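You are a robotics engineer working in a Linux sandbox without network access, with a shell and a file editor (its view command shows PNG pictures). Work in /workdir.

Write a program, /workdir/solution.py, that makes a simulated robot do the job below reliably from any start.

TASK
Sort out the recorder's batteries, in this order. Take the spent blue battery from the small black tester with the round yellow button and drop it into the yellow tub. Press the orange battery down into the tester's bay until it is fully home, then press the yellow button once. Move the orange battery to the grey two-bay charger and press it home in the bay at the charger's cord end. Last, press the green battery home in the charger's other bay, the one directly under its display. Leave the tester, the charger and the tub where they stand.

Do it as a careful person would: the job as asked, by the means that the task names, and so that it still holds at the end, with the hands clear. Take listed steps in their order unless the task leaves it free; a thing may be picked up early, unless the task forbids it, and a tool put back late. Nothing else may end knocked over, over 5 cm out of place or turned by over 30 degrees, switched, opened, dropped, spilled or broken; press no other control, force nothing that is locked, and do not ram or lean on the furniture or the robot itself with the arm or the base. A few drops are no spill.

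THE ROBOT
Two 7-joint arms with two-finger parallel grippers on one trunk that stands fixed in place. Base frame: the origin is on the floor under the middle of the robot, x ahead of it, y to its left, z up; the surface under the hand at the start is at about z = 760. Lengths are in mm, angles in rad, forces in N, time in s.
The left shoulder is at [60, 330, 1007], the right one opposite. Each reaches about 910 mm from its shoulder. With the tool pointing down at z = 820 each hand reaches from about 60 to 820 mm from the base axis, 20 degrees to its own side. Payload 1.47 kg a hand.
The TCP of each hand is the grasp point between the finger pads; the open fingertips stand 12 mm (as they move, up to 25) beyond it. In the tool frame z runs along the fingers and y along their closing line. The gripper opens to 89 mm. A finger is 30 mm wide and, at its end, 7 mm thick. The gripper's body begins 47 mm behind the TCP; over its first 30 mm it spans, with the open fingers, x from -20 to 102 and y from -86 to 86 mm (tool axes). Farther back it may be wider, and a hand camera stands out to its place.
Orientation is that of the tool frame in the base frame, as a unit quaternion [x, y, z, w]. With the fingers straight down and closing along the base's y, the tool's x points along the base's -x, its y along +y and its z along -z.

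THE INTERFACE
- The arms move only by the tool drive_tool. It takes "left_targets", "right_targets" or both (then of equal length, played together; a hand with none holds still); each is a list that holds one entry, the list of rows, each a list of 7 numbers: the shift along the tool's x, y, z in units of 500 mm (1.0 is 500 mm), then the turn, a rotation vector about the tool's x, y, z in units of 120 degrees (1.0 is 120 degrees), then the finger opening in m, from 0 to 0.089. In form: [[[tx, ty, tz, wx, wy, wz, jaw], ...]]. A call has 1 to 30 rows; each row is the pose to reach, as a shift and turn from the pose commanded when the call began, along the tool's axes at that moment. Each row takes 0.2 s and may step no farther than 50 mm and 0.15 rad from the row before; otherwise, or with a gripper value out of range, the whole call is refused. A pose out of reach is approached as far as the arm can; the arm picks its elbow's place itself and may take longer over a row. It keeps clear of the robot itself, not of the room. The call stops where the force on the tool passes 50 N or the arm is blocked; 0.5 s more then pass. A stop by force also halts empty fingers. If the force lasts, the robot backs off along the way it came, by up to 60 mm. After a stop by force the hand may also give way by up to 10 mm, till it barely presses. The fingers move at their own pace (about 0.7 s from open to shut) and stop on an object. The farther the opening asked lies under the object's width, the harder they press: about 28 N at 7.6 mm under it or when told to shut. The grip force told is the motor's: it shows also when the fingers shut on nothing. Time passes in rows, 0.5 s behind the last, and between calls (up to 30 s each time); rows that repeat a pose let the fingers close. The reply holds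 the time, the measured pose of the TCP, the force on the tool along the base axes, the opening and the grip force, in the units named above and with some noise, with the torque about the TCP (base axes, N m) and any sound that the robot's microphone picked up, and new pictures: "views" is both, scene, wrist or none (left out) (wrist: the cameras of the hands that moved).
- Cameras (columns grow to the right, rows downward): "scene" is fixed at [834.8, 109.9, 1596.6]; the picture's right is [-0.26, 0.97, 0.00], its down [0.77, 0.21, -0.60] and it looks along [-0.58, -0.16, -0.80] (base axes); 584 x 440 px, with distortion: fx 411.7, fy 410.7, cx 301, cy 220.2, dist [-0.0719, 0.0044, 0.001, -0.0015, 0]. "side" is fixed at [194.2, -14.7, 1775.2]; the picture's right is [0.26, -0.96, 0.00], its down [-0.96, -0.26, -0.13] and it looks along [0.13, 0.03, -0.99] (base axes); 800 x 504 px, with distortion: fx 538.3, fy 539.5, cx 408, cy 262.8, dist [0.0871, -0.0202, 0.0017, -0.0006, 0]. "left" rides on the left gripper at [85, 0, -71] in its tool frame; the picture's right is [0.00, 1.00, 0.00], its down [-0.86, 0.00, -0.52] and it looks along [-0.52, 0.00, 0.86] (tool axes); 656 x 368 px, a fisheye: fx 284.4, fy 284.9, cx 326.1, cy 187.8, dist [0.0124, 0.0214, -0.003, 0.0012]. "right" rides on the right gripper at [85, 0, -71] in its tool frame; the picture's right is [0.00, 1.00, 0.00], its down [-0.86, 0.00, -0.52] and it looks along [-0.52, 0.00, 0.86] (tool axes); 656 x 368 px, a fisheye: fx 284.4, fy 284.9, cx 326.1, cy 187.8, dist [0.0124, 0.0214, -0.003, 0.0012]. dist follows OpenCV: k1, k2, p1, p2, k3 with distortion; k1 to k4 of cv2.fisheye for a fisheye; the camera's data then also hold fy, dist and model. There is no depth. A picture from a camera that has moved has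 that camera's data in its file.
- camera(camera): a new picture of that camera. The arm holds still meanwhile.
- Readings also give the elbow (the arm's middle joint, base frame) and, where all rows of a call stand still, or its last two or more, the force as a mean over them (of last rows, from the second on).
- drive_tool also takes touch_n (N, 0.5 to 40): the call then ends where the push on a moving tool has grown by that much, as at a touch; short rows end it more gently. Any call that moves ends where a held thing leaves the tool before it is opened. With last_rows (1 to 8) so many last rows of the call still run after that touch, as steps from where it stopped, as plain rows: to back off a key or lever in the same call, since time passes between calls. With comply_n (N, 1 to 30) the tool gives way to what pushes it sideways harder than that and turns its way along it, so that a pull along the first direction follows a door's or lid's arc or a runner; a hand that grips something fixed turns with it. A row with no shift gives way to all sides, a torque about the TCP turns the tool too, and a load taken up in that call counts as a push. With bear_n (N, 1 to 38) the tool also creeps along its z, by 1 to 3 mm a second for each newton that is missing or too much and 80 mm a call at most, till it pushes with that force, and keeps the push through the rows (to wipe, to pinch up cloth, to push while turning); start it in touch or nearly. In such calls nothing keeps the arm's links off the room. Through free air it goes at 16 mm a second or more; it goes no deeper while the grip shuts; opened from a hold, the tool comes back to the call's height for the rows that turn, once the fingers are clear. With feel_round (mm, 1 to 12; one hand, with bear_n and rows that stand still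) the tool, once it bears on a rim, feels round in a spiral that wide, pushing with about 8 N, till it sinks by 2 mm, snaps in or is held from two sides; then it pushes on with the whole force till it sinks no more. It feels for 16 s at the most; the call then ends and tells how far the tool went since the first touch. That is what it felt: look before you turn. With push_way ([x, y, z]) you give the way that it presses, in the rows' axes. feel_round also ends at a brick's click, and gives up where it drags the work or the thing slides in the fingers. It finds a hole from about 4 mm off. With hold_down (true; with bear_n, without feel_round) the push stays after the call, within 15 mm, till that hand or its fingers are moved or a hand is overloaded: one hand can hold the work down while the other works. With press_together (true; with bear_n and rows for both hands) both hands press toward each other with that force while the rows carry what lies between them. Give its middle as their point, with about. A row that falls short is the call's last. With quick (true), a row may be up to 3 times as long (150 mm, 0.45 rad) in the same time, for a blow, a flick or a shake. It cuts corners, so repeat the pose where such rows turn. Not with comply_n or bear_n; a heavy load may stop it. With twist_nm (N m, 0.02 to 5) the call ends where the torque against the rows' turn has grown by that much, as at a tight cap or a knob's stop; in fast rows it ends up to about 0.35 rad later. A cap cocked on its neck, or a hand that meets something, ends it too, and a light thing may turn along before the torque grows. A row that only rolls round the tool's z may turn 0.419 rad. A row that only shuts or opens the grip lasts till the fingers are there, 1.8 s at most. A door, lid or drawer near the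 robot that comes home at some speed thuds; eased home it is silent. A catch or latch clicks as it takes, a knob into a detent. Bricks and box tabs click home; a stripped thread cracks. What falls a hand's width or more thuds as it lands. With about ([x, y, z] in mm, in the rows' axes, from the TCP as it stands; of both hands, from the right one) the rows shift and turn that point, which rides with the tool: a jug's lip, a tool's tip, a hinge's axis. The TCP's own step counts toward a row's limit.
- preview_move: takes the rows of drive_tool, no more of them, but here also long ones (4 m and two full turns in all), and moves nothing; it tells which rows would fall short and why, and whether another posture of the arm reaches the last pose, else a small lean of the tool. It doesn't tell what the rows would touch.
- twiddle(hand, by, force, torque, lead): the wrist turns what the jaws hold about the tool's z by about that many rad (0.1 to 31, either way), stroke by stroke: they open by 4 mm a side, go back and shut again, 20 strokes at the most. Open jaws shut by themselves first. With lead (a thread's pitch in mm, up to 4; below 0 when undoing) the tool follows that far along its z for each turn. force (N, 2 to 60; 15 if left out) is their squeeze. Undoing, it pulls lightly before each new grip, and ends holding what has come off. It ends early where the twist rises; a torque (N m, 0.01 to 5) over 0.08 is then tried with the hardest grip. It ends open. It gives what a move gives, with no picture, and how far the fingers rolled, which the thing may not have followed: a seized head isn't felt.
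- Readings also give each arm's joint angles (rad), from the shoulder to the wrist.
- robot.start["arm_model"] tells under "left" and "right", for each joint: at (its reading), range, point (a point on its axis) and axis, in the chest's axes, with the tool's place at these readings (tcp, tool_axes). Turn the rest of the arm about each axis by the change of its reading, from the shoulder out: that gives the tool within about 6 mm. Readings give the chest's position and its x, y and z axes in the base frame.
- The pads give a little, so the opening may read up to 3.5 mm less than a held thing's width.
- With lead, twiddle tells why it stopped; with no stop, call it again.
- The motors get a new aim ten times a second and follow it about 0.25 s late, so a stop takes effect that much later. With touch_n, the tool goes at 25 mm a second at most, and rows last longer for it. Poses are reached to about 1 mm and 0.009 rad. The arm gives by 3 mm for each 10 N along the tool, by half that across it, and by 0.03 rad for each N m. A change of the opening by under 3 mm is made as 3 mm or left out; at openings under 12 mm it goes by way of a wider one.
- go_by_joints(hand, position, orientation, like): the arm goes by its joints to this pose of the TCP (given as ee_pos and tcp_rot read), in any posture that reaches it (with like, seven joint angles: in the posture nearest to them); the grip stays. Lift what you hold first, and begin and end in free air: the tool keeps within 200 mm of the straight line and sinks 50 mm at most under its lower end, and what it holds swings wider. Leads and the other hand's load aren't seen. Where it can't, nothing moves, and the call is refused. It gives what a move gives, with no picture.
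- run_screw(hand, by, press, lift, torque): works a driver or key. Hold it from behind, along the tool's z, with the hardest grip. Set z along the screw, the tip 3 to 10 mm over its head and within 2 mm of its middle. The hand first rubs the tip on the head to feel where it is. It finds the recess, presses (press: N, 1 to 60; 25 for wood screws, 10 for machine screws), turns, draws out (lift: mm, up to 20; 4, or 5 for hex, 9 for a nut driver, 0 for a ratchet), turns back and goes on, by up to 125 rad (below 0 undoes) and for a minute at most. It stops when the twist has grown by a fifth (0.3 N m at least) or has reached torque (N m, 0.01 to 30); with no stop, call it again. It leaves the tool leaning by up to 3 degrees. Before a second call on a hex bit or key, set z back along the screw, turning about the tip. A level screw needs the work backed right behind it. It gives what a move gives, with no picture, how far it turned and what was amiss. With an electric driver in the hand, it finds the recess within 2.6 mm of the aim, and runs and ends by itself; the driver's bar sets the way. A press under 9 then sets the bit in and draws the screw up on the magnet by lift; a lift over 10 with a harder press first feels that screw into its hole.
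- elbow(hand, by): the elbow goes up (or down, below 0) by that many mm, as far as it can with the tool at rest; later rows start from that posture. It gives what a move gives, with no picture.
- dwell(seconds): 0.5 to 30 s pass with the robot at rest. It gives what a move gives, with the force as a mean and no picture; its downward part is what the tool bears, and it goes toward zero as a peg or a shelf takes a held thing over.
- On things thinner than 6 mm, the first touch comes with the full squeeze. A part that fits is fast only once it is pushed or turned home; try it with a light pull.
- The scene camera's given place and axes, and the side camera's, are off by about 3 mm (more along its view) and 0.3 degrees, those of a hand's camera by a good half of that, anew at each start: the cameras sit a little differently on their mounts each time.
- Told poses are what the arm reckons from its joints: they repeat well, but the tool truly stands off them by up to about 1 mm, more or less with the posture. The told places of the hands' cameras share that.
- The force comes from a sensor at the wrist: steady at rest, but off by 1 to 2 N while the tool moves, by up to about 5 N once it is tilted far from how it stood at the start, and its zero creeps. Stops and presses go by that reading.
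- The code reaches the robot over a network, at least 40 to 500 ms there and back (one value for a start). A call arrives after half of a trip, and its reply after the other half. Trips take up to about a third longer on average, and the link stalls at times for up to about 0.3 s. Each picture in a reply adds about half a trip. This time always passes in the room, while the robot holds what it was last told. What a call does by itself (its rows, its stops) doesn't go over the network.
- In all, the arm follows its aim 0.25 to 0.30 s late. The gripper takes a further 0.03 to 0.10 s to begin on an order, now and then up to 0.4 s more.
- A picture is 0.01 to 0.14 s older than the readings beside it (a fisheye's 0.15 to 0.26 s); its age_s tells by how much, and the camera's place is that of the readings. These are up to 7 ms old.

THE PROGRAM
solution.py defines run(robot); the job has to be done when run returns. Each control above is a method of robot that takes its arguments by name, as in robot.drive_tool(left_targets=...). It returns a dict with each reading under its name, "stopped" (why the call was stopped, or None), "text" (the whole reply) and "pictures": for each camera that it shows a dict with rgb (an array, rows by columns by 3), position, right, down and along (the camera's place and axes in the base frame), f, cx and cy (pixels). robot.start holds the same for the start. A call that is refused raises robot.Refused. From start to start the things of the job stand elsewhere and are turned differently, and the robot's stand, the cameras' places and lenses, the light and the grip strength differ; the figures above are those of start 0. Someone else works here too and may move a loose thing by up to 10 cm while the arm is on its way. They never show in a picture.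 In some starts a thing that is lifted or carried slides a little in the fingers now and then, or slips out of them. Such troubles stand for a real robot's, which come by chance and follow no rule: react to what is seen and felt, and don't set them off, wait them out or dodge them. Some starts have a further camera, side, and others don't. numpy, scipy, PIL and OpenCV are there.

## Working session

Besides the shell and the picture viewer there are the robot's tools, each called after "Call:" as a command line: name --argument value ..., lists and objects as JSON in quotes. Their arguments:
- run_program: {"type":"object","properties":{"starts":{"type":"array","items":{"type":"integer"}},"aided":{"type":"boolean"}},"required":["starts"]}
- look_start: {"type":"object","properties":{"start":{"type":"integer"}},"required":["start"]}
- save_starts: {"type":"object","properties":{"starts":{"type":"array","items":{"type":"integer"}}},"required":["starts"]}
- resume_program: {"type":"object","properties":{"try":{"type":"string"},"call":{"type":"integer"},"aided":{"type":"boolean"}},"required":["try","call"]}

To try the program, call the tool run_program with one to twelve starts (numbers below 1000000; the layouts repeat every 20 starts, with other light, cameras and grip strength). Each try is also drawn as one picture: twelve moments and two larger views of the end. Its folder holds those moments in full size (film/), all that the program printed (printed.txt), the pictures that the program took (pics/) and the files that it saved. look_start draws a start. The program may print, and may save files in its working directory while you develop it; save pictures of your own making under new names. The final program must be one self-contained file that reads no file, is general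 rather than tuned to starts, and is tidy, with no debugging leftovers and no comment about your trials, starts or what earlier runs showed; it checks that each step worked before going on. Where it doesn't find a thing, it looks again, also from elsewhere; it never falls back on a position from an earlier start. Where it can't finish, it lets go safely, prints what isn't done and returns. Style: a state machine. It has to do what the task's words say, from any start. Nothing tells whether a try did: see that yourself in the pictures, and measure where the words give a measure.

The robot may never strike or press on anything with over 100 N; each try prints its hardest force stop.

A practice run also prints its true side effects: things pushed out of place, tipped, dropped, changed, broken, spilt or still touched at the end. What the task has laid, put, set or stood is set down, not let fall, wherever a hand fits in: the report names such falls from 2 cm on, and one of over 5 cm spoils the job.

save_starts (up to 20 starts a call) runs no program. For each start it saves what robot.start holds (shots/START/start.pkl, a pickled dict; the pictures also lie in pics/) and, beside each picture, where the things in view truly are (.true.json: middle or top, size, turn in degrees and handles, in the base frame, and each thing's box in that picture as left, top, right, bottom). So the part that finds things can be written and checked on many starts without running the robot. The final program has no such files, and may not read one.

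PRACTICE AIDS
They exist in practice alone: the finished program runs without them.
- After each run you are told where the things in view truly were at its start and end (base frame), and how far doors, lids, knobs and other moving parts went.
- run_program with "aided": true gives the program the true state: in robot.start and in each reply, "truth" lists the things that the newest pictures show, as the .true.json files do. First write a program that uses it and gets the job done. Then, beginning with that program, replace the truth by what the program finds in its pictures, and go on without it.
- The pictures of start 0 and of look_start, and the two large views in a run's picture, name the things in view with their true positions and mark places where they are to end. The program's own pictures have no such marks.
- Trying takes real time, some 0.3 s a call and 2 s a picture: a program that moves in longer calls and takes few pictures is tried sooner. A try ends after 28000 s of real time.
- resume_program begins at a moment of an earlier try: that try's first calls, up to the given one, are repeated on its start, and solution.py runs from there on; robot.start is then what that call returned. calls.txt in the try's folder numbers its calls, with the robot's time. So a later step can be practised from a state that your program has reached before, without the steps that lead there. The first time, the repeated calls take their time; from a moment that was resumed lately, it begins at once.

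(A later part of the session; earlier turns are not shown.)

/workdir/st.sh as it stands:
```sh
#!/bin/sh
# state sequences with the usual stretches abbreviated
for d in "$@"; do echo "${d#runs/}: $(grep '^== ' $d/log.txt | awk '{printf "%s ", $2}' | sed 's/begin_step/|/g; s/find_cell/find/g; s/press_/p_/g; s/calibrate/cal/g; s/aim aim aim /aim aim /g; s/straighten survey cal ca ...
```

Call:
run_program --starts '[49,56,57,58,59,60,61,62]'

```text
start 49: the program ran to its end; ended at 336 s after 194 calls; force stops 0; side effects: none; picture: runs/023_start49/film.png
truly, at the start (base frame, mm): alkaline battery middle [519.0, -90.0, 779.0], turned 90.0 degrees; used battery tub middle [295.0, -24.0, 803.0], turned -62.0 degrees; rechargeable battery middle [424.0, -41.0, 767.0], turned 72.0 degrees; tester bay top [519.0, -90.0, 771.0], turned 90.0 degrees; test key middle [549.0, -69.0, 781.0], slid to -0.0 (shut 0.0, open 1.0); rear charger bay top [437.0, 48.0, 777.0], turned 94.0 degrees; rechargeable battery middle [609.0, 95.0, 767.0], turned -83.0 degrees; front charger bay top [459.0, 50.0, 777.0], turned 94.0 degrees; battery charger plug middle [287.0, 112.0, 828.0], turned 90.0 degrees; card backup drive plug middle [287.0, 208.0, 828.0], turned 90.0 degrees; headphones middle [371.0, -250.0, 800.0], turned 90.0 degrees; battery charger cord middle [344.0, 81.0, 768.0]; card backup drive cord middle [350.0, 232.0, 768.0]; copy key middle [504.0, 248.0, 792.0], slid to -0.0 (shut 0.0, open 1.0); battery charger middle [465.0, 50.0, 773.0], turned 94.0 degrees; card backup drive middle [480.0, 250.0, 776.0], turned 85.0 degrees
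truly, at the end (base frame, mm): alkaline battery middle [298.0, -28.0, 771.0], turned 130.0 degrees; used battery tub middle [295.0, -24.0, 803.0], turned -62.0 degrees; rechargeable battery middle [437.0, 42.0, 785.0], turned 92.0 degrees; tester bay top [518.0, -91.0, 771.0], turned 91.0 degrees; test key middle [548.0, -69.0, 781.0], slid to -0.0 (shut 0.0, open 1.0); rear charger bay top [437.0, 43.0, 777.0], turned 92.0 degrees; rechargeable battery middle [459.0, 43.0, 785.0], turned 92.0 degrees; front charger bay top [459.0, 44.0, 777.0], turned 92.0 degrees; card backup drive plug middle [287.0, 208.0, 828.0], turned 90.0 degrees; headphones middle [371.0, -250.0, 800.0], turned 90.0 degrees; card backup drive cord middle [350.0, 232.0, 768.0]; headphone cable middle [379.0, -470.0, 762.0]; copy key middle [504.0, 248.0, 792.0], slid to -0.0 (shut 0.0, open 1.0); battery charger plug middle [287.0, 112.0, 828.0], turned 90.0 degrees; card backup drive middle [480.0, 250.0, 776.0], turned 85.0 degrees; headphone plug middle [496.0, -540.0, 764.0], turned 90.0 degrees
truly, parts that move: test key slides from 0 (shut) to 1 (open) mm: -0 at the start, -0 to -0 on the way, -0 at the end; copy key slides from 0 (shut) to 1 (open) mm: -0 at the start, -0 to -0 on the way, -0 at the end
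The job is done.

start 56: the program ran to its end; ended at 555 s after 269 calls; force stops 0; side effects: none; picture: runs/023_start56/film.png
truly, at the start (base frame, mm): alkaline battery middle [569.0, -140.0, 779.0], turned 90.0 degrees; used battery tub middle [339.0, -127.0, 803.0], turned -88.0 degrees; rechargeable battery middle [494.0, -155.0, 767.0], turned 4.0 degrees; tester bay top [569.0, -140.0, 771.0], turned 90.0 degrees; test key middle [599.0, -119.0, 781.0], slid to -0.0 (shut 0.0, open 1.0); rear charger bay top [487.0, -2.0, 777.0], turned 94.0 degrees; rechargeable battery middle [685.0, 178.0, 767.0], turned -48.0 degrees; front charger bay top [509.0, 0.0, 777.0], turned 94.0 degrees; card backup drive plug middle [337.0, 158.0, 828.0], turned 90.0 degrees; battery charger plug middle [337.0, 62.0, 828.0], turned 90.0 degrees; copy key middle [554.0, 198.0, 792.0], slid to -0.0 (shut 0.0, open 1.0); card backup drive cord middle [400.0, 182.0, 768.0]; card backup drive middle [530.0, 200.0, 776.0], turned 85.0 degrees; headphones middle [421.0, -300.0, 800.0], turned 90.0 degrees; battery charger cord middle [394.0, 31.0, 768.0]; battery charger middle [515.0, 0.0, 773.0], turned 94.0 degrees
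truly, at the end (base frame, mm): alkaline battery middle [343.0, -119.0, 771.0], turned 130.0 degrees; used battery tub middle [339.0, -127.0, 803.0], turned -88.0 degrees; rechargeable battery middle [487.0, -2.0, 785.0], turned 93.0 degrees; tester bay top [570.0, -140.0, 771.0], turned 90.0 degrees; test key middle [600.0, -119.0, 781.0], slid to -0.0 (shut 0.0, open 1.0); rear charger bay top [487.0, -2.0, 777.0], turned 94.0 degrees; rechargeable battery middle [510.0, -1.0, 785.0], turned 94.0 degrees; front charger bay top [509.0, -1.0, 777.0], turned 94.0 degrees; headphones middle [421.0, -300.0, 800.0], turned 90.0 degrees; card backup drive plug middle [337.0, 158.0, 828.0], turned 90.0 degrees; card backup drive cord middle [400.0, 182.0, 768.0]; headphone cable middle [429.0, -519.0, 762.0]; battery charger plug middle [337.0, 62.0, 828.0], turned 90.0 degrees; card backup drive middle [530.0, 200.0, 776.0], turned 85.0 degrees; copy key middle [554.0, 198.0, 792.0], slid to -0.0 (shut 0.0, open 1.0); headphone plug middle [546.0, -590.0, 764.0], turned 90.0 degrees
truly, parts that move: test key slides from 0 (shut) to 1 (open) mm: -0 at the start, -0 to -0 on the way, -0 at the end; copy key slides from 0 (shut) to 1 (open) mm: -0 at the start, -0 to -0 on the way, -0 at the end; desk stand clutch turns from 0 (shut) to 120 (open) degrees: 0 at the start, 0 to 0 on the way, 0 at the end
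DROP: the battery slipped out of the fingers
DROP: the battery slipped out of the fingers
GRASP: the battery slipped out of the fingers
INSERT: the battery slipped out of the fingers
The job is done.

start 57: the program ran to its end; ended at 372 s after 208 calls; force stops 1, the hardest at 50 N; side effects: none; picture: runs/023_start57/film.png
truly, at the start (base frame, mm): alkaline battery middle [519.0, -140.0, 779.0], turned 90.0 degrees; used battery tub middle [316.0, -135.0, 803.0], turned 155.0 degrees; rechargeable battery middle [441.0, -94.0, 767.0], turned -47.0 degrees; tester bay top [519.0, -140.0, 771.0], turned 90.0 degrees; test key middle [549.0, -119.0, 781.0], slid to -0.0 (shut 0.0, open 1.0); rear charger bay top [437.0, -2.0, 777.0], turned 94.0 degrees; rechargeable battery middle [565.0, 47.0, 767.0], turned -12.0 degrees; front charger bay top [459.0, 0.0, 777.0], turned 94.0 degrees; card backup drive plug middle [287.0, 158.0, 828.0], turned 90.0 degrees; copy key middle [504.0, 198.0, 792.0], slid to -0.0 (shut 0.0, open 1.0); headphones middle [371.0, -300.0, 800.0], turned 90.0 degrees; battery charger plug middle [287.0, 62.0, 828.0], turned 90.0 degrees; card backup drive middle [480.0, 200.0, 776.0], turned 85.0 degrees; card backup drive cord middle [350.0, 182.0, 768.0]; battery tester middle [540.0, -140.0, 770.0], turned 90.0 degrees; battery charger middle [465.0, 0.0, 773.0], turned 94.0 degrees
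truly, at the end (base frame, mm): alkaline battery middle [316.0, -137.0, 771.0], turned 129.0 degrees; used battery tub middle [315.0, -134.0, 803.0], turned 155.0 degrees; rechargeable battery middle [437.0, -6.0, 785.0], turned 92.0 degrees; tester bay top [519.0, -140.0, 771.0], turned 92.0 degrees; test key middle [549.0, -118.0, 781.0], slid to -0.0 (shut 0.0, open 1.0); rear charger bay top [437.0, -5.0, 777.0], turned 92.0 degrees; rechargeable battery middle [459.0, -5.0, 785.0], turned 92.0 degrees; front charger bay top [459.0, -5.0, 777.0], turned 92.0 degrees; headphones middle [371.0, -300.0, 800.0], turned 90.0 degrees; card backup drive plug middle [287.0, 158.0, 828.0], turned 90.0 degrees; card backup drive cord middle [350.0, 182.0, 768.0]; headphone cable middle [379.0, -519.0, 762.0]; copy key middle [504.0, 198.0, 792.0], slid to -0.0 (shut 0.0, open 1.0); card backup drive middle [480.0, 200.0, 776.0], turned 85.0 degrees; battery charger plug middle [287.0, 62.0, 828.0], turned 90.0 degrees; headphone plug middle [496.0, -590.0, 764.0], turned 90.0 degrees
truly, parts that move: test key slides from 0 (shut) to 1 (open) mm: -0 at the start, -0 to 0.6 on the way, -0 at the end; copy key slides from 0 (shut) to 1 (open) mm: -0 at the start, -0 to -0 on the way, -0 at the end
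GRASP: the battery slipped out of the fingers
The job is done.

start 58: the program ran to its end; ended at 443 s after 242 calls; force stops 0; side effects: none; picture: runs/023_start58/film.png
truly, at the start (base frame, mm): alkaline battery middle [469.0, -90.0, 779.0], turned 90.0 degrees; used battery tub middle [276.0, -86.0, 803.0], turned 155.0 degrees; rechargeable battery middle [397.0, -92.0, 767.0], turned -55.0 degrees; tester bay top [469.0, -90.0, 771.0], turned 90.0 degrees; test key middle [499.0, -69.0, 781.0], slid to -0.0 (shut 0.0, open 1.0); rear charger bay top [387.0, 48.0, 777.0], turned 94.0 degrees; rechargeable battery middle [590.0, 230.0, 767.0], turned -74.0 degrees; front charger bay top [409.0, 50.0, 777.0], turned 94.0 degrees; battery charger plug middle [237.0, 112.0, 828.0], turned 90.0 degrees; card backup drive plug middle [237.0, 208.0, 828.0], turned 90.0 degrees; copy key middle [454.0, 248.0, 792.0], slid to -0.0 (shut 0.0, open 1.0); card backup drive middle [430.0, 250.0, 776.0], turned 85.0 degrees; headphones middle [321.0, -250.0, 800.0], turned 90.0 degrees; card backup drive cord middle [300.0, 232.0, 768.0]; battery charger cord middle [294.0, 81.0, 768.0]; battery charger middle [415.0, 50.0, 773.0], turned 94.0 degrees
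truly, at the end (base frame, mm): alkaline battery middle [258.0, -36.0, 771.0], turned -119.0 degrees; used battery tub middle [256.0, -36.0, 803.0], turned 155.0 degrees; rechargeable battery middle [388.0, 47.0, 785.0], turned 93.0 degrees; tester bay top [470.0, -89.0, 771.0], turned 92.0 degrees; test key middle [499.0, -67.0, 781.0], slid to -0.0 (shut 0.0, open 1.0); rear charger bay top [388.0, 48.0, 777.0], turned 94.0 degrees; rechargeable battery middle [410.0, 48.0, 785.0], turned 94.0 degrees; front charger bay top [410.0, 49.0, 777.0], turned 94.0 degrees; headphones middle [321.0, -250.0, 800.0], turned 90.0 degrees; card backup drive plug middle [237.0, 208.0, 828.0], turned 90.0 degrees; copy key middle [454.0, 248.0, 792.0], slid to -0.0 (shut 0.0, open 1.0); card backup drive cord middle [300.0, 232.0, 768.0]; card backup drive middle [430.0, 250.0, 776.0], turned 85.0 degrees; headphone cable middle [329.0, -469.0, 762.0]; battery charger plug middle [237.0, 112.0, 828.0], turned 90.0 degrees; headphone plug middle [446.0, -540.0, 764.0], turned 90.0 degrees
truly, parts that move: test key slides from 0 (shut) to 1 (open) mm: -0 at the start, -0 to -0 on the way, -0 at the end; copy key slides from 0 (shut) to 1 (open) mm: -0 at the start, -0 to -0 on the way, -0 at the end; desk stand clutch turns from 0 (shut) to 120 (open) degrees: 0 at the start, 0 to 0 on the way, 0 at the end
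DROP: the battery slipped out of the fingers
DROP: the battery slipped out of the fingers
INSERT: the battery slipped out of the fingers
The job is done.

start 59: the program ran to its end; ended at 474 s after 251 calls; force stops 0; side effects: none; picture: runs/023_start59/film.png
truly, at the start (base frame, mm): alkaline battery middle [519.0, -140.0, 779.0], turned 90.0 degrees; used battery tub middle [273.0, -77.0, 803.0], turned -76.0 degrees; rechargeable battery middle [327.0, -170.0, 767.0], turned -169.0 degrees; tester bay top [519.0, -140.0, 771.0], turned 90.0 degrees; test key middle [549.0, -119.0, 781.0], slid to -0.0 (shut 0.0, open 1.0); rear charger bay top [437.0, -2.0, 777.0], turned 94.0 degrees; rechargeable battery middle [594.0, 29.0, 767.0], turned 1.0 degrees; front charger bay top [459.0, 0.0, 777.0], turned 94.0 degrees; battery charger plug middle [287.0, 62.0, 828.0], turned 90.0 degrees; card backup drive plug middle [287.0, 158.0, 828.0], turned 90.0 degrees; battery charger cord middle [344.0, 31.0, 768.0]; card backup drive cord middle [350.0, 182.0, 768.0]; copy key middle [504.0, 198.0, 792.0], slid to -0.0 (shut 0.0, open 1.0); battery charger middle [465.0, 0.0, 773.0], turned 94.0 degrees; card backup drive middle [480.0, 200.0, 776.0], turned 85.0 degrees; headphones middle [371.0, -300.0, 800.0], turned 90.0 degrees
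truly, at the end (base frame, mm): alkaline battery middle [274.0, -81.0, 771.0], turned 129.0 degrees; used battery tub middle [273.0, -77.0, 803.0], turned -76.0 degrees; rechargeable battery middle [437.0, -1.0, 785.0], turned 95.0 degrees; tester bay top [518.0, -134.0, 771.0], turned 93.0 degrees; test key middle [547.0, -112.0, 781.0], slid to -0.0 (shut 0.0, open 1.0); rear charger bay top [437.0, -1.0, 777.0], turned 94.0 degrees; rechargeable battery middle [460.0, 1.0, 785.0], turned 94.0 degrees; front charger bay top [459.0, 0.0, 777.0], turned 94.0 degrees; headphones middle [371.0, -300.0, 800.0], turned 90.0 degrees; card backup drive plug middle [287.0, 158.0, 828.0], turned 90.0 degrees; card backup drive cord middle [350.0, 182.0, 768.0]; headphone cable middle [379.0, -519.0, 762.0]; copy key middle [504.0, 198.0, 792.0], slid to -0.0 (shut 0.0, open 1.0); card backup drive middle [480.0, 200.0, 776.0], turned 85.0 degrees; battery charger plug middle [287.0, 62.0, 828.0], turned 90.0 degrees; headphone plug middle [496.0, -590.0, 764.0], turned 90.0 degrees
truly, parts that move: test key slides from 0 (shut) to 1 (open) mm: -0 at the start, -0 to -0 on the way, -0 at the end; copy key slides from 0 (shut) to 1 (open) mm: -0 at the start, -0 to -0 on the way, -0 at the end
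INSERT: the battery slipped out of the fingers
INSERT: the battery slipped out of the fingers
The job is done.

start 60: the program ran to its end; ended at 514 s after 278 calls; force stops 0; side effects: none; picture: runs/023_start60/film.png
truly, at the start (base frame, mm): alkaline battery middle [519.0, -90.0, 779.0], turned 90.0 degrees; used battery tub middle [295.0, -41.0, 803.0], turned 96.0 degrees; rechargeable battery middle [438.0, -125.0, 767.0], turned 150.0 degrees; tester bay top [519.0, -90.0, 771.0], turned 90.0 degrees; test key middle [549.0, -69.0, 781.0], slid to -0.0 (shut 0.0, open 1.0); rear charger bay top [437.0, 48.0, 777.0], turned 94.0 degrees; rechargeable battery middle [585.0, 117.0, 767.0], turned -24.0 degrees; front charger bay top [459.0, 50.0, 777.0], turned 94.0 degrees; battery charger plug middle [287.0, 112.0, 828.0], turned 90.0 degrees; headphones middle [371.0, -250.0, 800.0], turned 90.0 degrees; card backup drive plug middle [287.0, 208.0, 828.0], turned 90.0 degrees; battery charger cord middle [344.0, 81.0, 768.0]; battery charger middle [465.0, 50.0, 773.0], turned 94.0 degrees; card backup drive cord middle [350.0, 232.0, 768.0]; copy key middle [504.0, 248.0, 792.0], slid to -0.0 (shut 0.0, open 1.0); card backup drive middle [480.0, 250.0, 776.0], turned 85.0 degrees
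truly, at the end (base frame, mm): alkaline battery middle [294.0, -40.0, 771.0], turned 130.0 degrees; used battery tub middle [293.0, -36.0, 803.0], turned 96.0 degrees; rechargeable battery middle [437.0, 47.0, 785.0], turned 94.0 degrees; tester bay top [519.0, -89.0, 771.0], turned 91.0 degrees; test key middle [549.0, -67.0, 781.0], slid to -0.0 (shut 0.0, open 1.0); rear charger bay top [437.0, 47.0, 777.0], turned 94.0 degrees; rechargeable battery middle [460.0, 49.0, 785.0], turned 94.0 degrees; front charger bay top [459.0, 49.0, 777.0], turned 94.0 degrees; card backup drive plug middle [287.0, 208.0, 828.0], turned 90.0 degrees; headphones middle [371.0, -250.0, 800.0], turned 90.0 degrees; card backup drive cord middle [350.0, 232.0, 768.0]; headphone cable middle [379.0, -469.0, 762.0]; battery charger plug middle [287.0, 112.0, 828.0], turned 90.0 degrees; copy key middle [504.0, 248.0, 792.0], slid to -0.0 (shut 0.0, open 1.0); card backup drive middle [480.0, 250.0, 776.0], turned 85.0 degrees; headphone plug middle [496.0, -540.0, 764.0], turned 90.0 degrees
truly, parts that move: test key slides from 0 (shut) to 1 (open) mm: -0 at the start, -0 to -0 on the way, -0 at the end; copy key slides from 0 (shut) to 1 (open) mm: -0 at the start, -0 to -0 on the way, -0 at the end
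INSERT: the battery slipped out of the fingers
INSERT: the battery slipped out of the fingers
The job is done.

start 61: the program ran to its end; ended at 401 s after 236 calls; force stops 1, the hardest at 50 N; side effects: none; picture: runs/023_start61/film.png
truly, at the start (base frame, mm): alkaline battery middle [519.0, -190.0, 779.0], turned 90.0 degrees; used battery tub middle [324.0, -133.0, 803.0], turned 103.0 degrees; rechargeable battery middle [421.0, -221.0, 767.0], turned 49.0 degrees; tester bay top [519.0, -190.0, 771.0], turned 90.0 degrees; test key middle [549.0, -169.0, 781.0], slid to -0.0 (shut 0.0, open 1.0); rear charger bay top [437.0, -52.0, 777.0], turned 94.0 degrees; rechargeable battery middle [524.0, 20.0, 767.0], turned 20.0 degrees; front charger bay top [459.0, -50.0, 777.0], turned 94.0 degrees; battery charger plug middle [287.0, 12.0, 828.0], turned 90.0 degrees; card backup drive plug middle [287.0, 108.0, 828.0], turned 90.0 degrees; battery charger cord middle [344.0, -19.0, 768.0]; copy key middle [504.0, 148.0, 792.0], slid to -0.0 (shut 0.0, open 1.0); card backup drive cord middle [350.0, 132.0, 768.0]; battery charger middle [465.0, -50.0, 773.0], turned 94.0 degrees; card backup drive middle [480.0, 150.0, 776.0], turned 85.0 degrees; memory card middle [599.0, 67.0, 761.0], turned 102.0 degrees
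truly, at the end (base frame, mm): alkaline battery middle [321.0, -122.0, 771.0], turned 131.0 degrees; used battery tub middle [324.0, -134.0, 803.0], turned 103.0 degrees; rechargeable battery middle [437.0, -52.0, 785.0], turned 94.0 degrees; tester bay top [523.0, -207.0, 771.0], turned 94.0 degrees; test key middle [552.0, -184.0, 781.0], slid to -0.0 (shut 0.0, open 1.0); rear charger bay top [437.0, -52.0, 777.0], turned 94.0 degrees; rechargeable battery middle [460.0, -51.0, 785.0], turned 94.0 degrees; front charger bay top [459.0, -50.0, 777.0], turned 94.0 degrees; headphones middle [371.0, -350.0, 800.0], turned 90.0 degrees; card backup drive plug middle [287.0, 108.0, 828.0], turned 90.0 degrees; card backup drive cord middle [350.0, 132.0, 768.0]; headphone cable middle [379.0, -570.0, 762.0]; copy key middle [504.0, 148.0, 792.0], slid to -0.0 (shut 0.0, open 1.0); card backup drive middle [480.0, 150.0, 776.0], turned 85.0 degrees; battery tester middle [544.0, -206.0, 770.0], turned 94.0 degrees; battery charger plug middle [287.0, 12.0, 828.0], turned 90.0 degrees
truly, parts that move: test key slides from 0 (shut) to 1 (open) mm: -0 at the start, -0 to -0 on the way, -0 at the end; copy key slides from 0 (shut) to 1 (open) mm: -0 at the start, -0 to -0 on the way, -0 at the end; power switch slides from 0 (shut) to 9 (open) mm: 0 at the start, 0 to 0 on the way, 0 at the end
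DROP: the battery slipped out of the fingers
DROP: the battery slipped out of the fingers
GRASP: the fingers missed the orange battery
The job is done.

start 62: the program ran to its end; ended at 462 s after 249 calls; force stops 0; side effects: none; picture: runs/023_start62/film.png
truly, at the start (base frame, mm): alkaline battery middle [469.0, -190.0, 779.0], turned 90.0 degrees; used battery tub middle [261.0, -136.0, 803.0], turned -121.0 degrees; rechargeable battery middle [390.0, -242.0, 767.0], turned -28.0 degrees; tester bay top [469.0, -190.0, 771.0], turned 90.0 degrees; test key middle [499.0, -169.0, 781.0], slid to -0.0 (shut 0.0, open 1.0); rear charger bay top [387.0, -52.0, 777.0], turned 94.0 degrees; rechargeable battery middle [469.0, 31.0, 767.0], turned -80.0 degrees; front charger bay top [409.0, -50.0, 777.0], turned 94.0 degrees; battery charger plug middle [237.0, 12.0, 828.0], turned 90.0 degrees; card backup drive plug middle [237.0, 108.0, 828.0], turned 90.0 degrees; headphones middle [321.0, -350.0, 800.0], turned 90.0 degrees; battery charger cord middle [294.0, -19.0, 768.0]; card backup drive cord middle [300.0, 132.0, 768.0]; copy key middle [454.0, 148.0, 792.0], slid to -0.0 (shut 0.0, open 1.0); battery charger middle [415.0, -50.0, 773.0], turned 94.0 degrees; battery tester middle [490.0, -190.0, 770.0], turned 90.0 degrees
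truly, at the end (base frame, mm): alkaline battery middle [267.0, -140.0, 771.0], turned 43.0 degrees; used battery tub middle [261.0, -136.0, 803.0], turned -121.0 degrees; rechargeable battery middle [389.0, -51.0, 785.0], turned 94.0 degrees; tester bay top [466.0, -189.0, 771.0], turned 90.0 degrees; test key middle [496.0, -168.0, 781.0], slid to -0.0 (shut 0.0, open 1.0); rear charger bay top [388.0, -50.0, 777.0], turned 94.0 degrees; rechargeable battery middle [410.0, -49.0, 785.0], turned 94.0 degrees; front charger bay top [410.0, -49.0, 777.0], turned 94.0 degrees; headphones middle [321.0, -350.0, 800.0], turned 90.0 degrees; card backup drive plug middle [237.0, 108.0, 828.0], turned 90.0 degrees; copy key middle [454.0, 148.0, 792.0], slid to -0.0 (shut 0.0, open 1.0); card backup drive middle [430.0, 150.0, 776.0], turned 85.0 degrees; card backup drive cord middle [300.0, 132.0, 768.0]; battery tester middle [487.0, -189.0, 770.0], turned 90.0 degrees; headphone cable middle [329.0, -569.0, 762.0]; battery tray middle [580.0, 250.0, 767.0], turned 90.0 degrees
truly, parts that move: test key slides from 0 (shut) to 1 (open) mm: -0 at the start, -0 to -0 on the way, -0 at the end; copy key slides from 0 (shut) to 1 (open) mm: -0 at the start, -0 to -0 on the way, -0 at the end; power switch slides from 0 (shut) to 9 (open) mm: 0 at the start, 0 to 0 on the way, 0 at the end
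DROP: the battery slipped out of the fingers
GRASP: the battery slipped out of the fingers
GRASP: the battery slipped out of the fingers
The job is done.
```

```bash
cd /workdir; ./st.sh runs/023_*; grep "FAULT rim" runs/023_*/log.txt
```

```text
023_start49: S|T|I|K|I| find aim aim grasp find p_home aim aim grasp find p_home |F  0.32 0.28  clicks 1 ins 2 
023_start56: S| find aim aim grasp drop recover check_tub find aim aim aim grasp drop recover check_tubT| find aim aim grasp recover find aim aim grasp insert recoverI|K|I|I|F  0.18 0.26  clicks 1 ins 3 
023_start57: S|T| find aim aim grasp set_asideI|K|I| find aim aim grasp find p_home aim aim grasp recover find p_home |F  0.15 0.39  clicks 1 ins 2 
023_start58: S| find aim aim grasp drop recover check_tub find aim aim grasp drop recover check_tubT|I|K| find aim aim grasp insert recoverI|I|F  0.68 0.27  clicks 1 ins 3 FAULT no side
023_start59: S|T| find aim aim grasp insert recover find aim aim grasp insert recover find aim aim grasp find p_home aim aim grasp insert set_asideI|K|I|I|F  0.47 0.40  clicks 1 ins 3 
023_start60: S|T| find aim aim grasp insert insert find p_home |K| find aim aim grasp insert recover find aim aim grasp recover find aim aim grasp set_asideI|I|F  0.35 0.51  clicks 1 ins 11 FAULT no side
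023_start61: S| find aim aim grasp drop recover check_tub find aim aim grasp drop recover check_tubT| find aim aim grasp find aim aim grasp recover find p_home |K|I| find aim aim aim grasp insert find p_home |F  0.38 0.40  clicks 1 ins 2 
023_start62: S| find aim aim grasp drop recover check_tub find aim aim grasp recover check_tub find aim aim grasp recover check_tubT|I|K|I| find aim aim grasp set_asideI|F  0.38 0.23  clicks 1 ins 3 FAULT no side
runs/023_start49/log.txt:FAULT rim release [-0.5  3.7  0. ]
runs/023_start49/log.txt:FAULT rim release [ 7.5 -5.   0. ]
runs/023_start57/log.txt:FAULT rim release [ 1.  -5.2  0. ]
runs/023_start59/log.txt:FAULT rim release [-0.2 -4.2  0. ]
runs/023_start61/log.txt:FAULT rim release [-0.1  5.7  0. ]
```

```bash
cd /workdir; for s in 57 61; do echo "=== $s"; grep -n "stopped" runs/023_start$s/log.txt | grep -v "changed by as much" | cut -c1-230; n=$(grep -n "stopped" runs/023_start$s/log.txt | grep -v "changed by as much" | head -1 | cut -d: -f1); sed -n "$((n-22)),$((n+8))p" runs/023_start$s/log.txt | grep -v "look\|see tub" | sed 's/stopped in row/ST/; s/(\(right\|left\) hand): the force on the tool changed by as much as was asked.*/touch/' | cut -c1-190; done
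```

```text
=== 57
201:   r 6 zmax 820 to [ 547.8 -119.2  820. ] h1 l0.00 err [ -0.    0.7 -14.1] w0.0 q [-1.9  2.2 -0.1]  stopped in row 5 (right hand): the force on the tool passed its limit at 50 N (the reading heard: click
   r 4 zmax 905 to [ 457.1 -162.4  905. ] h20 l0.25 err [-0.1  0.6  0.2] w56.5 q [-1.7  2.1  0.5]  
   see orange battery 110.0 0.4s [ 518.7 -141.1  777.2] 91.1 s1.26 u1.00; [ 518.7 -141.   776.4] 91.1 s1.26 u1.00;
   see tester 110.0 0.2s [ 539.4 -140.5  779.7] 91.2 s1.16 u1.00; [ 539.4 -140.5  779.8] 91.2 s1.16 u1.00;
   see charger 110.0 0.3s [464.7  -0.2 786.7] 94.2 s1.21 u1.00; [464.7  -0.2 786.7] 94.2 s1.21 u1.00;
   see blue battery 110.0 0.4s [438.3  26.3 785.3] 3.5 s0.18 u0.65; [421.1   6.7 786. ] 93.5 s0.17 u0.50;
   see green battery 110.0 0.4s [443.7 -31.5 784.4] -1.2 s0.15 u0.57; [421.4   1.2 785.8] -86.5 s0.12 u0.58;
== press_home t=198 right todo=4
   r 4 zmax 905 to [ 518.2 -140.9  905. ] h1 l0.00 err [ 0.9 -0.4  0.3] w0.0 q [-1.7  2.   0.1]  
   r 2 zmax 873 to [ 518.2 -140.9  839.7] h1 l0.00 err [-0.5 -1.3 -0. ] w0.0 q [-1.8  2.1 -0. ]  
   r 1 zmax 819 to [ 518.2 -140.9  818.7] h1 l0.00 err [ 0.   0.7 -0.3] w0.0 q [-1.8  2.1 -0.1]  
   r 27 zmax 818 to [ 518.2 -140.9  785.7] h1 l0.00 err [ 1.2  0.2 24. ] w0.0 q [-1.8  2.2 -0.1] {'touch_n': 18.0} ST 17 touch
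   r 5 zmax 905 to [ 518.8 -140.7  905. ] h1 l0.01 err [-0.3  0.6  0.2] w0.0 q [-1.7  2.   0.1]  
== begin_step t=209 right todo=3
== press_key t=209 right todo=3
   r 4 zmax 905 to [ 479.4 -162.3  905. ] h20 l0.25 err [-0.2 -1.3 -0.2] w0.0 q [-0.7  1.1 -0.3]  
   see tester 110.0 0.3s [ 539.  -140.4  779.5] 91.1 s1.17 u1.00; [ 539.  -140.4  779.6] 91.1 s1.17 u1.00;
   r 4 zmax 905 to [ 547.8 -119.2  905. ] h1 l0.00 err [-0.1 -0.1 -0.4] w0.0 q [-1.8  2.1  0.1]  
   r 2 zmax 870 to [ 547.8 -119.2  835. ] h1 l0.00 err [0.1 0.2 0.2] w0.0 q [-1.9  2.2 -0. ]  
   r 1 zmax 812 to [ 547.8 -119.2  812. ] h1 l0.00 err [ 0.5 -0.4  0.1] w0.0 q [-1.9  2.2 -0.1]  
   r 6 zmax 820 to [ 547.8 -119.2  820. ] h1 l0.00 err [ -0.    0.7 -14.1] w0.0 q [-1.9  2.2 -0.1]  ST 5 (right hand): the force on the tool passed its limit at 50 N (the reading heard: clic
== begin_step t=217 right todo=2
== find_cell t=217 right todo=2
   r 5 zmax 905 to [ 548.  -118.5  905. ] h1 l-0.00 err [ 0.7  1.1 -0.5] w0.0 q [-1.8  2.1  0. ]  
   r 4 zmax 905 to [ 458.7 -162.9  905. ] h20 l0.25 err [ 0.3 -1.  -0.2] w0.0 q [-0.6  1.  -0.3]  
   see orange battery 110.0 0.5s [ 520.  -139.9  776.9] 91.2 s1.26 u1.00; [ 520.  -139.9  776.4] 91.2 s1.26 u1.00;
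   see tester 110.0 0.3s [ 540.3 -139.5  779.3] 91.2 s1.16 u1.00; [ 540.3 -139.5  779.4] 91.2 s1.16 u1.00;
=== 61
228:   r 5 zmax 806 to [ 518.9 -184.6  805.9] h1 l0.00 err [4.3 2.1 7.3] w16.0 q [-0.3  0.6  0.5]  stopped in row 1 (right hand): the force on the tool passed its limit at 50 N (the reading
== find_cell t=217 right todo=4
   r 4 zmax 905 to [ 458.7 -211.5  905. ] h20 l0.25 err [-0.  -0.6  0.3] w56.5 q [-0.3  0.6 -0.3]  
   see orange battery 110.0 0.4s [ 520.1 -185.4  779.2] 91.3 s1.25 u1.00; [ 520.1 -185.5  777. ] 91.6 s1.25 u0.92;
   see tester 110.0 0.2s [ 540.6 -189.6  780.1] 90.4 s1.17 u1.00; [ 540.6 -189.6  780.2] 90.4 s1.17 u1.00;
   see charger 110.0 0.4s [465.4 -50.2 786. ] 94.2 s1.21 u1.00; [465.4 -50.3 786.1] 94.2 s1.21 u1.00;
   see blue battery 110.0 0.2s [ 520.1 -185.3  779.4] 91.2 s-4.85 u0.92;
   see green battery 110.0 0.4s [436.2 -74.7 767.4] 3.7 s0.13 u0.57; [ 556.7 -210.4  766.9] 33.1 s0.20 u0.27;
== aim t=220 right todo=4
   grip cost 7.3 [ 520.1 -185.4  803.6] turn 90 lean 0 off [ 0.   0.  24.5] open 62 rest True direct True 0.2s
   r 4 zmax 914 to [ 520.1 -185.4  913.6] h1 l0.00 err [ 0.2  0.6 -0.1] w56.5 q [-0.3  0.7  0.4]  
   see tester 110.0 0.2s [ 540.  -189.5  780.7] 90.5 s1.22 u1.00; [ 540.  -189.5  780.8] 90.5 s1.22 u1.00;
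   see charger 110.0 0.3s [464.3 -49.8 785.2] 94.3 s1.22 u0.91; [464.4 -49.9 785.2] 94.3 s1.22 u0.91;
   fit orange battery [ 519.9 -184.9  784.6] [90.9 10.9] u1.00 like 1.29
== aim t=225 right todo=4
   grip cost 0.0 [ 519.9 -184.9  805.4] turn 90 lean 0 off [ 0.   0.  20.8] open 62 rest False direct True 0.2s
== grasp t=225 right todo=4
   r 1 zmax 915 to [ 519.9 -184.9  915.4] h1 l0.00 err [-0.   0.1 -0. ] w62.5 q [-0.3  0.7  0.4]  
   r 15 zmax 891 to [ 519.9 -184.9  805.4] h1 l0.00 err [-1.   0.3  0.5] w62.5 q [-0.3  0.6  0.5] {'touch_n': 4.0} 
   r 5 zmax 806 to [ 518.9 -184.6  805.9] h1 l0.00 err [4.3 2.1 7.3] w16.0 q [-0.3  0.6  0.5]  ST 1 (right hand): the force on the tool passed its limit at 50 N (the reading
   r 5 zmax 813 to [ 523.2 -182.5  813.2] h1 l0.01 err [ 0.2 -0.1 -0.3] w61.5 q [-0.3  0.6  0.5]  
== recover t=237 right todo=4
   r 5 zmax 905 to [ 522.7 -182.6  905. ] h1 l0.01 err [-0.3 -0.3  1.1] w61.5 q [-0.4  0.7  0.4]  
== find_cell t=240 right todo=4
   r 4 zmax 905 to [ 459.9 -206.8  905. ] h20 l0.25 err [-0.7 -0.3  0.2] w61.5 q [-0.3  0.6 -0.3]  
   see orange battery 110.0 0.7s [ 524.  -207.2  776.6] 94.2 s1.24 u1.00; [ 524.  -207.   778.1] 94.0 s1.24 u1.00;
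```

```bash
cd /workdir && awk '/todo=4/{f=1} /todo=3/{f=0} f' runs/023_start60/log.txt | grep "^INS\|hold\|held\|see tester\|^==\|grip cost\|fit " | cut -c1-150
```

```text
== begin_step t=136 right todo=4
== find_cell t=136 right todo=4
   see tester 110.0 0.2s [ 450.  -219.9  778.2] -48.8 s0.09 u0.63; [540.1 -89.6 779.2] 89.8 s-1.10 u0.00;
== aim t=140 right todo=4
   grip cost 0.4 [ 439.2 -124.   788. ] turn 90 lean 0 off [ 0.   0.  20.8] open 62 rest False direct True 0.2s
   see tester 110.0 0.2s [540.6 -91.5 779.8] 89.0 s1.16 u1.00; [540.6 -91.4 779.9] 89.0 s1.16 u1.00;
   fit orange battery [ 439.4 -124.3  768.5] [150.7  -1.2] u0.83 like 1.24
== aim t=146 right todo=4
   grip cost 0.0 [ 439.4 -124.3  788. ] turn 90 lean 0 off [ 0.   0.  20.8] open 62 rest False direct True 0.2s
== grasp t=146 right todo=4
== insert t=158 right todo=4
   see tester 110.0 0.2s [539.3 -90.5 779.9] 89.0 s1.21 u1.00; [539.3 -90.5 779.9] 89.0 s1.21 u1.00;
      held [ 0.7  2.3 -0.5] z 824.1 u1.00 like 0.86
      held [0.7 2.3 2.5] z 824.0 u1.00 like 0.85
      held [ 0.7  2.3 -3.5] z 824.1 u0.92 like 0.85
      held [ 0.7 -1.3  2.1] z 820.6 u0.53 like 0.25
      held [ 1.1 -2.9  4. ] z 819.6 u0.63 like 0.37
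   hold [ 0.   0.  20.5] -> [-1.1 -0.7 19.7]
INS right orang tester u -0.88 v 0.27 w 10.00 heldu -0.68 touched True
INS right orang tester u 0.45 v -0.62 w 10.30 heldu -0.68 touched True
INS right orang tester u -1.38 v 0.39 w 9.99 heldu -0.68 touched True
INS right orang tester u 0.94 v -0.27 w 10.39 heldu -0.68 touched True
INS right orang tester u 1.62 v 0.85 w 10.29 heldu -0.68 touched True
INS right orang tester u -1.28 v 0.39 w 9.89 heldu -0.68 touched True
INS right orang tester u 2.63 v 0.22 w 10.30 heldu -0.68 touched True
INS right orang tester u -2.48 v 0.38 w 9.89 heldu -0.68 touched True
== insert t=220 right todo=4
   see tester 110.0 0.2s [539.6 -90.4 780. ] 88.9 s1.21 u1.00; [539.6 -90.4 780. ] 88.9 s1.21 u1.00;
      held [ 1.   2.5 -0.3] z 824.0 u1.00 like 0.74
      held [1.  2.6 2.7] z 823.9 u1.00 like 0.75
      held [ 1.   2.5 -3.3] z 824.0 u1.00 like 0.74
      held [ 0.7 -0.4  3.5] z 821.8 u0.53 like -0.18
      held [ 1.2 -3.1  2.9] z 818.2 u0.65 like -0.52
   hold [-1.1 -0.7 19.7] -> [-1.3 -1.  19.5]
INS right orang tester u 0.39 v -0.62 w 6.06 heldu -0.97 touched True
== find_cell t=237 right todo=4
   see tester 110.0 0.2s [541.  -90.5 779.4] 89.1 s1.16 u1.00; [541.  -90.5 779.5] 89.1 s1.16 u1.00;
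== press_home t=240 right todo=4
```

```bash
cd /workdir && python - <<'EOF'
import re,glob,numpy as np
rows=[];pairs=[]
for f in glob.glob('runs/02[013]_*/log.txt'):
    prev=None
    for l in open(f):
        m=re.match(r'\s+([rl]) (\d+) zmax.*err \[([^\]]*)\] w\S+ q \[([^\]]*)\](.*)',l)
        if not m: continue
        e=np.array(m[3].split(),float);q=np.array(m[4].split(),float)
        if 'stopped' in m[5] or np.abs(e).max()>4: prev=None; continue
        rows.append((int(m[2]),abs(q[1]),*e,'touch' in m[5]))
        if prev is not None: pairs.append((*prev[:2],*e[:2]))
        prev=e
R=np.array(rows,float);P=np.array(pairs)
print('corr',np.corrcoef(P[:,0],P[:,2])[0,1],np.corrcoef(P[:,1],P[:,3])[0,1])
for lo,hi in((0,.6),(.6,1.2),(1.2,1.8),(1.8,3)):
    for name,sel in(('1row',(R[:,0]==1)),('touch',R[:,5]==1),('other',(R[:,0]>1)&(R[:,5]==0))):
        s=R[(R[:,1]>=lo)&(R[:,1]<hi)&sel]
        print(lo,name,len(s),s[:,2:5].std(0).round(2),end=' | ')
    print()
EOF
grep -n "" runs/023_start57/calls.txt | sed -n '105,122p' | cut -c1-200
```

```text
corr -0.3150457792901035 -0.30253207990741715
0 1row 204 [0.4  0.45 0.49] | 0 touch 73 [0.47 0.44 0.98] | 0 other 971 [0.64 0.55 0.78] | 
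0.6 1row 271 [0.42 0.47 0.45] | 0.6 touch 124 [0.42 0.44 0.87] | 0.6 other 778 [0.54 0.55 0.84] | 
1.2 1row 79 [0.46 0.46 0.37] | 1.2 touch 40 [0.43 0.43 0.96] | 1.2 other 295 [0.53 0.54 0.8 ] | 
1.8 1row 55 [0.42 0.49 0.47] | 1.8 touch 24 [0.5  0.59 0.73] | 1.8 other 229 [0.53 0.5  0.68] | 
105:105 184.8 s drive_tool
106:106 186.9 s drive_tool
107:107 187.8 s drive_tool
108:108 190.2 s drive_tool
109:109 191.8 s dwell
110:110 193.7 s drive_tool
111:111 195.5 s drive_tool
112:112 196.9 s drive_tool
113:113 198.0 s dwell
114:114 198.2 s camera
115:115 201.3 s drive_tool
116:116 202.4 s drive_tool
117:117 203.3 s drive_tool
118:118 207.3 s drive_tool
119:119 208.9 s drive_tool
120:120 210.4 s drive_tool
121:121 211.5 s dwell
122:122 211.6 s camera
```

```bash
cd /workdir && sed -n '123,128p' runs/023_start57/calls.txt; cp solution.py /tmp/sol_keep.py; cat > solution.py <<'EOF'
import numpy as np
from scipy.spatial.transform import Rotation
def run(robot):
    out = open('key.txt', 'w')
    st = {'r': robot.start}
    key = np.array([547.8, -119.2, 805.0])
    R0 = Rotation.from_quat(robot.start['right_tcp_rot']).as_matrix()
    def go(hs, **o):
        r = st['r']; p = np.array(r['right_ee_pos']); R = Rotation.from_quat(r['right_tcp_rot']).as_matrix()
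        rows = [[*R.T @ (key + [0, 0, h] - p) / 500, *Rotation.from_matrix(R.T @ R0).as_rotvec() * 1.5 / np.pi, 0] for h in hs]
        st['r'] = r = robot.drive_tool(right_targets=[np.array(rows).tolist()], **o)
        return f"{r['text'].count('click')}{'S' if r['stopped'] else ''}"
    print(robot.start['right_ee_pos'], file=out)
    for name, hs in (('fast', (3, -1, -4, -4, 5, 15)), ('slow', (4, 2.5, 1, -.5, -2, -3.5, 4, 15)), ('slower', (4, 3, 2, 1, 0, -1, -2, -3, 4, 15))):
        for o in ({}, {'touch_n': 35}, {'touch_n': 22}):
            res = []
            for k in range(7):
                go([15]); go([7]); res.append(go(hs, **o))
                if st['r']['stopped'] and not o: print(st['r']['stopped'], file=out)
            print(name, o, *res, file=out, flush=True)
    go([15]); go([50])
EOF
```

```text
123 213.5 s drive_tool
124 214.5 s drive_tool
125 215.4 s drive_tool
126 216.9 s drive_tool
127 218.6 s drive_tool
128 220.3 s drive_tool
```

Call:
resume_program --try "023_start57" --call 125

```text
start 57: the program ran to its end; ended at 480 s after 191 calls; force stops 0; side effects: none; picture: runs/024_start57/film.png
truly, at the start (base frame, mm): alkaline battery middle [519.0, -140.0, 779.0], turned 90.0 degrees; used battery tub middle [316.0, -135.0, 803.0], turned 155.0 degrees; rechargeable battery middle [441.0, -94.0, 767.0], turned -47.0 degrees; tester bay top [519.0, -140.0, 771.0], turned 90.0 degrees; test key middle [549.0, -119.0, 781.0], slid to -0.0 (shut 0.0, open 1.0); rear charger bay top [437.0, -2.0, 777.0], turned 94.0 degrees; rechargeable battery middle [565.0, 47.0, 767.0], turned -12.0 degrees; front charger bay top [459.0, 0.0, 777.0], turned 94.0 degrees; card backup drive plug middle [287.0, 158.0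, 828.0], turned 90.0 degrees; copy key middle [504.0, 198.0, 792.0], slid to -0.0 (shut 0.0, open 1.0); headphones middle [371.0, -300.0, 800.0], turned 90.0 degrees; battery charger plug middle [287.0, 62.0, 828.0], turned 90.0 degrees; card backup drive middle [480.0, 200.0, 776.0], turned 85.0 degrees; card backup drive cord middle [350.0, 182.0, 768.0]; battery tester middle [540.0, -140.0, 770.0], turned 90.0 degrees; battery charger middle [465.0, 0.0, 773.0], turned 94.0 degrees
truly, at the end (base frame, mm): alkaline battery middle [316.0, -137.0, 771.0], turned 129.0 degrees; used battery tub middle [315.0, -134.0, 803.0], turned 155.0 degrees; rechargeable battery middle [518.0, -135.0, 779.0], turned 93.0 degrees; tester bay top [519.0, -135.0, 771.0], turned 93.0 degrees; test key middle [547.0, -113.0, 781.0], slid to -0.0 (shut 0.0, open 1.0); rear charger bay top [437.0, -2.0, 777.0], turned 94.0 degrees; rechargeable battery middle [565.0, 47.0, 767.0], turned -12.0 degrees; front charger bay top [459.0, 0.0, 777.0], turned 94.0 degrees; battery tester middle [540.0, -134.0, 770.0], turned 93.0 degrees; battery charger middle [465.0, 0.0, 773.0], turned 94.0 degrees; headphones middle [371.0, -300.0, 800.0], turned 90.0 degrees; rail mount middle [810.0, 30.0, 792.0], turned 90.0 degrees; memory card middle [599.0, 117.0, 761.0], turned 102.0 degrees; battery charger cord middle [344.0, 31.0, 768.0]; card backup drive plug middle [287.0, 158.0, 828.0], turned 90.0 degrees; battery charger plug middle [287.0, 62.0, 828.0], turned 90.0 degrees
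truly, parts that move: test key slides from 0 (shut) to 1 (open) mm: -0 at the start, -0 to -0 on the way, -0 at the end; copy key slides from 0 (shut) to 1 (open) mm: -0 at the start, -0 to -0 on the way, -0 at the end
```

```bash
cd /workdir && cp /tmp/sol_keep.py solution.py; cat $(ls -dt runs/*/ | head -1)key.txt
```

```text
[548.5, -119.6, 812.1]
fast {} 1 1 1 1 1 2 1
fast {'touch_n': 35} 1 1 1 1 1 2 1
fast {'touch_n': 22} 1 1 1 1 1 1 1
slow {} 1 1 1 1 1 1 1
slow {'touch_n': 35} 1 1 2 1 1 1 1
slow {'touch_n': 22} 1 1 1 1 1 1 2
slower {} 1 1 1 1 1 1 1
slower {'touch_n': 35} 1 1 1 1 1 1 1
slower {'touch_n': 22} 1 1 1 1 1 1 1
```

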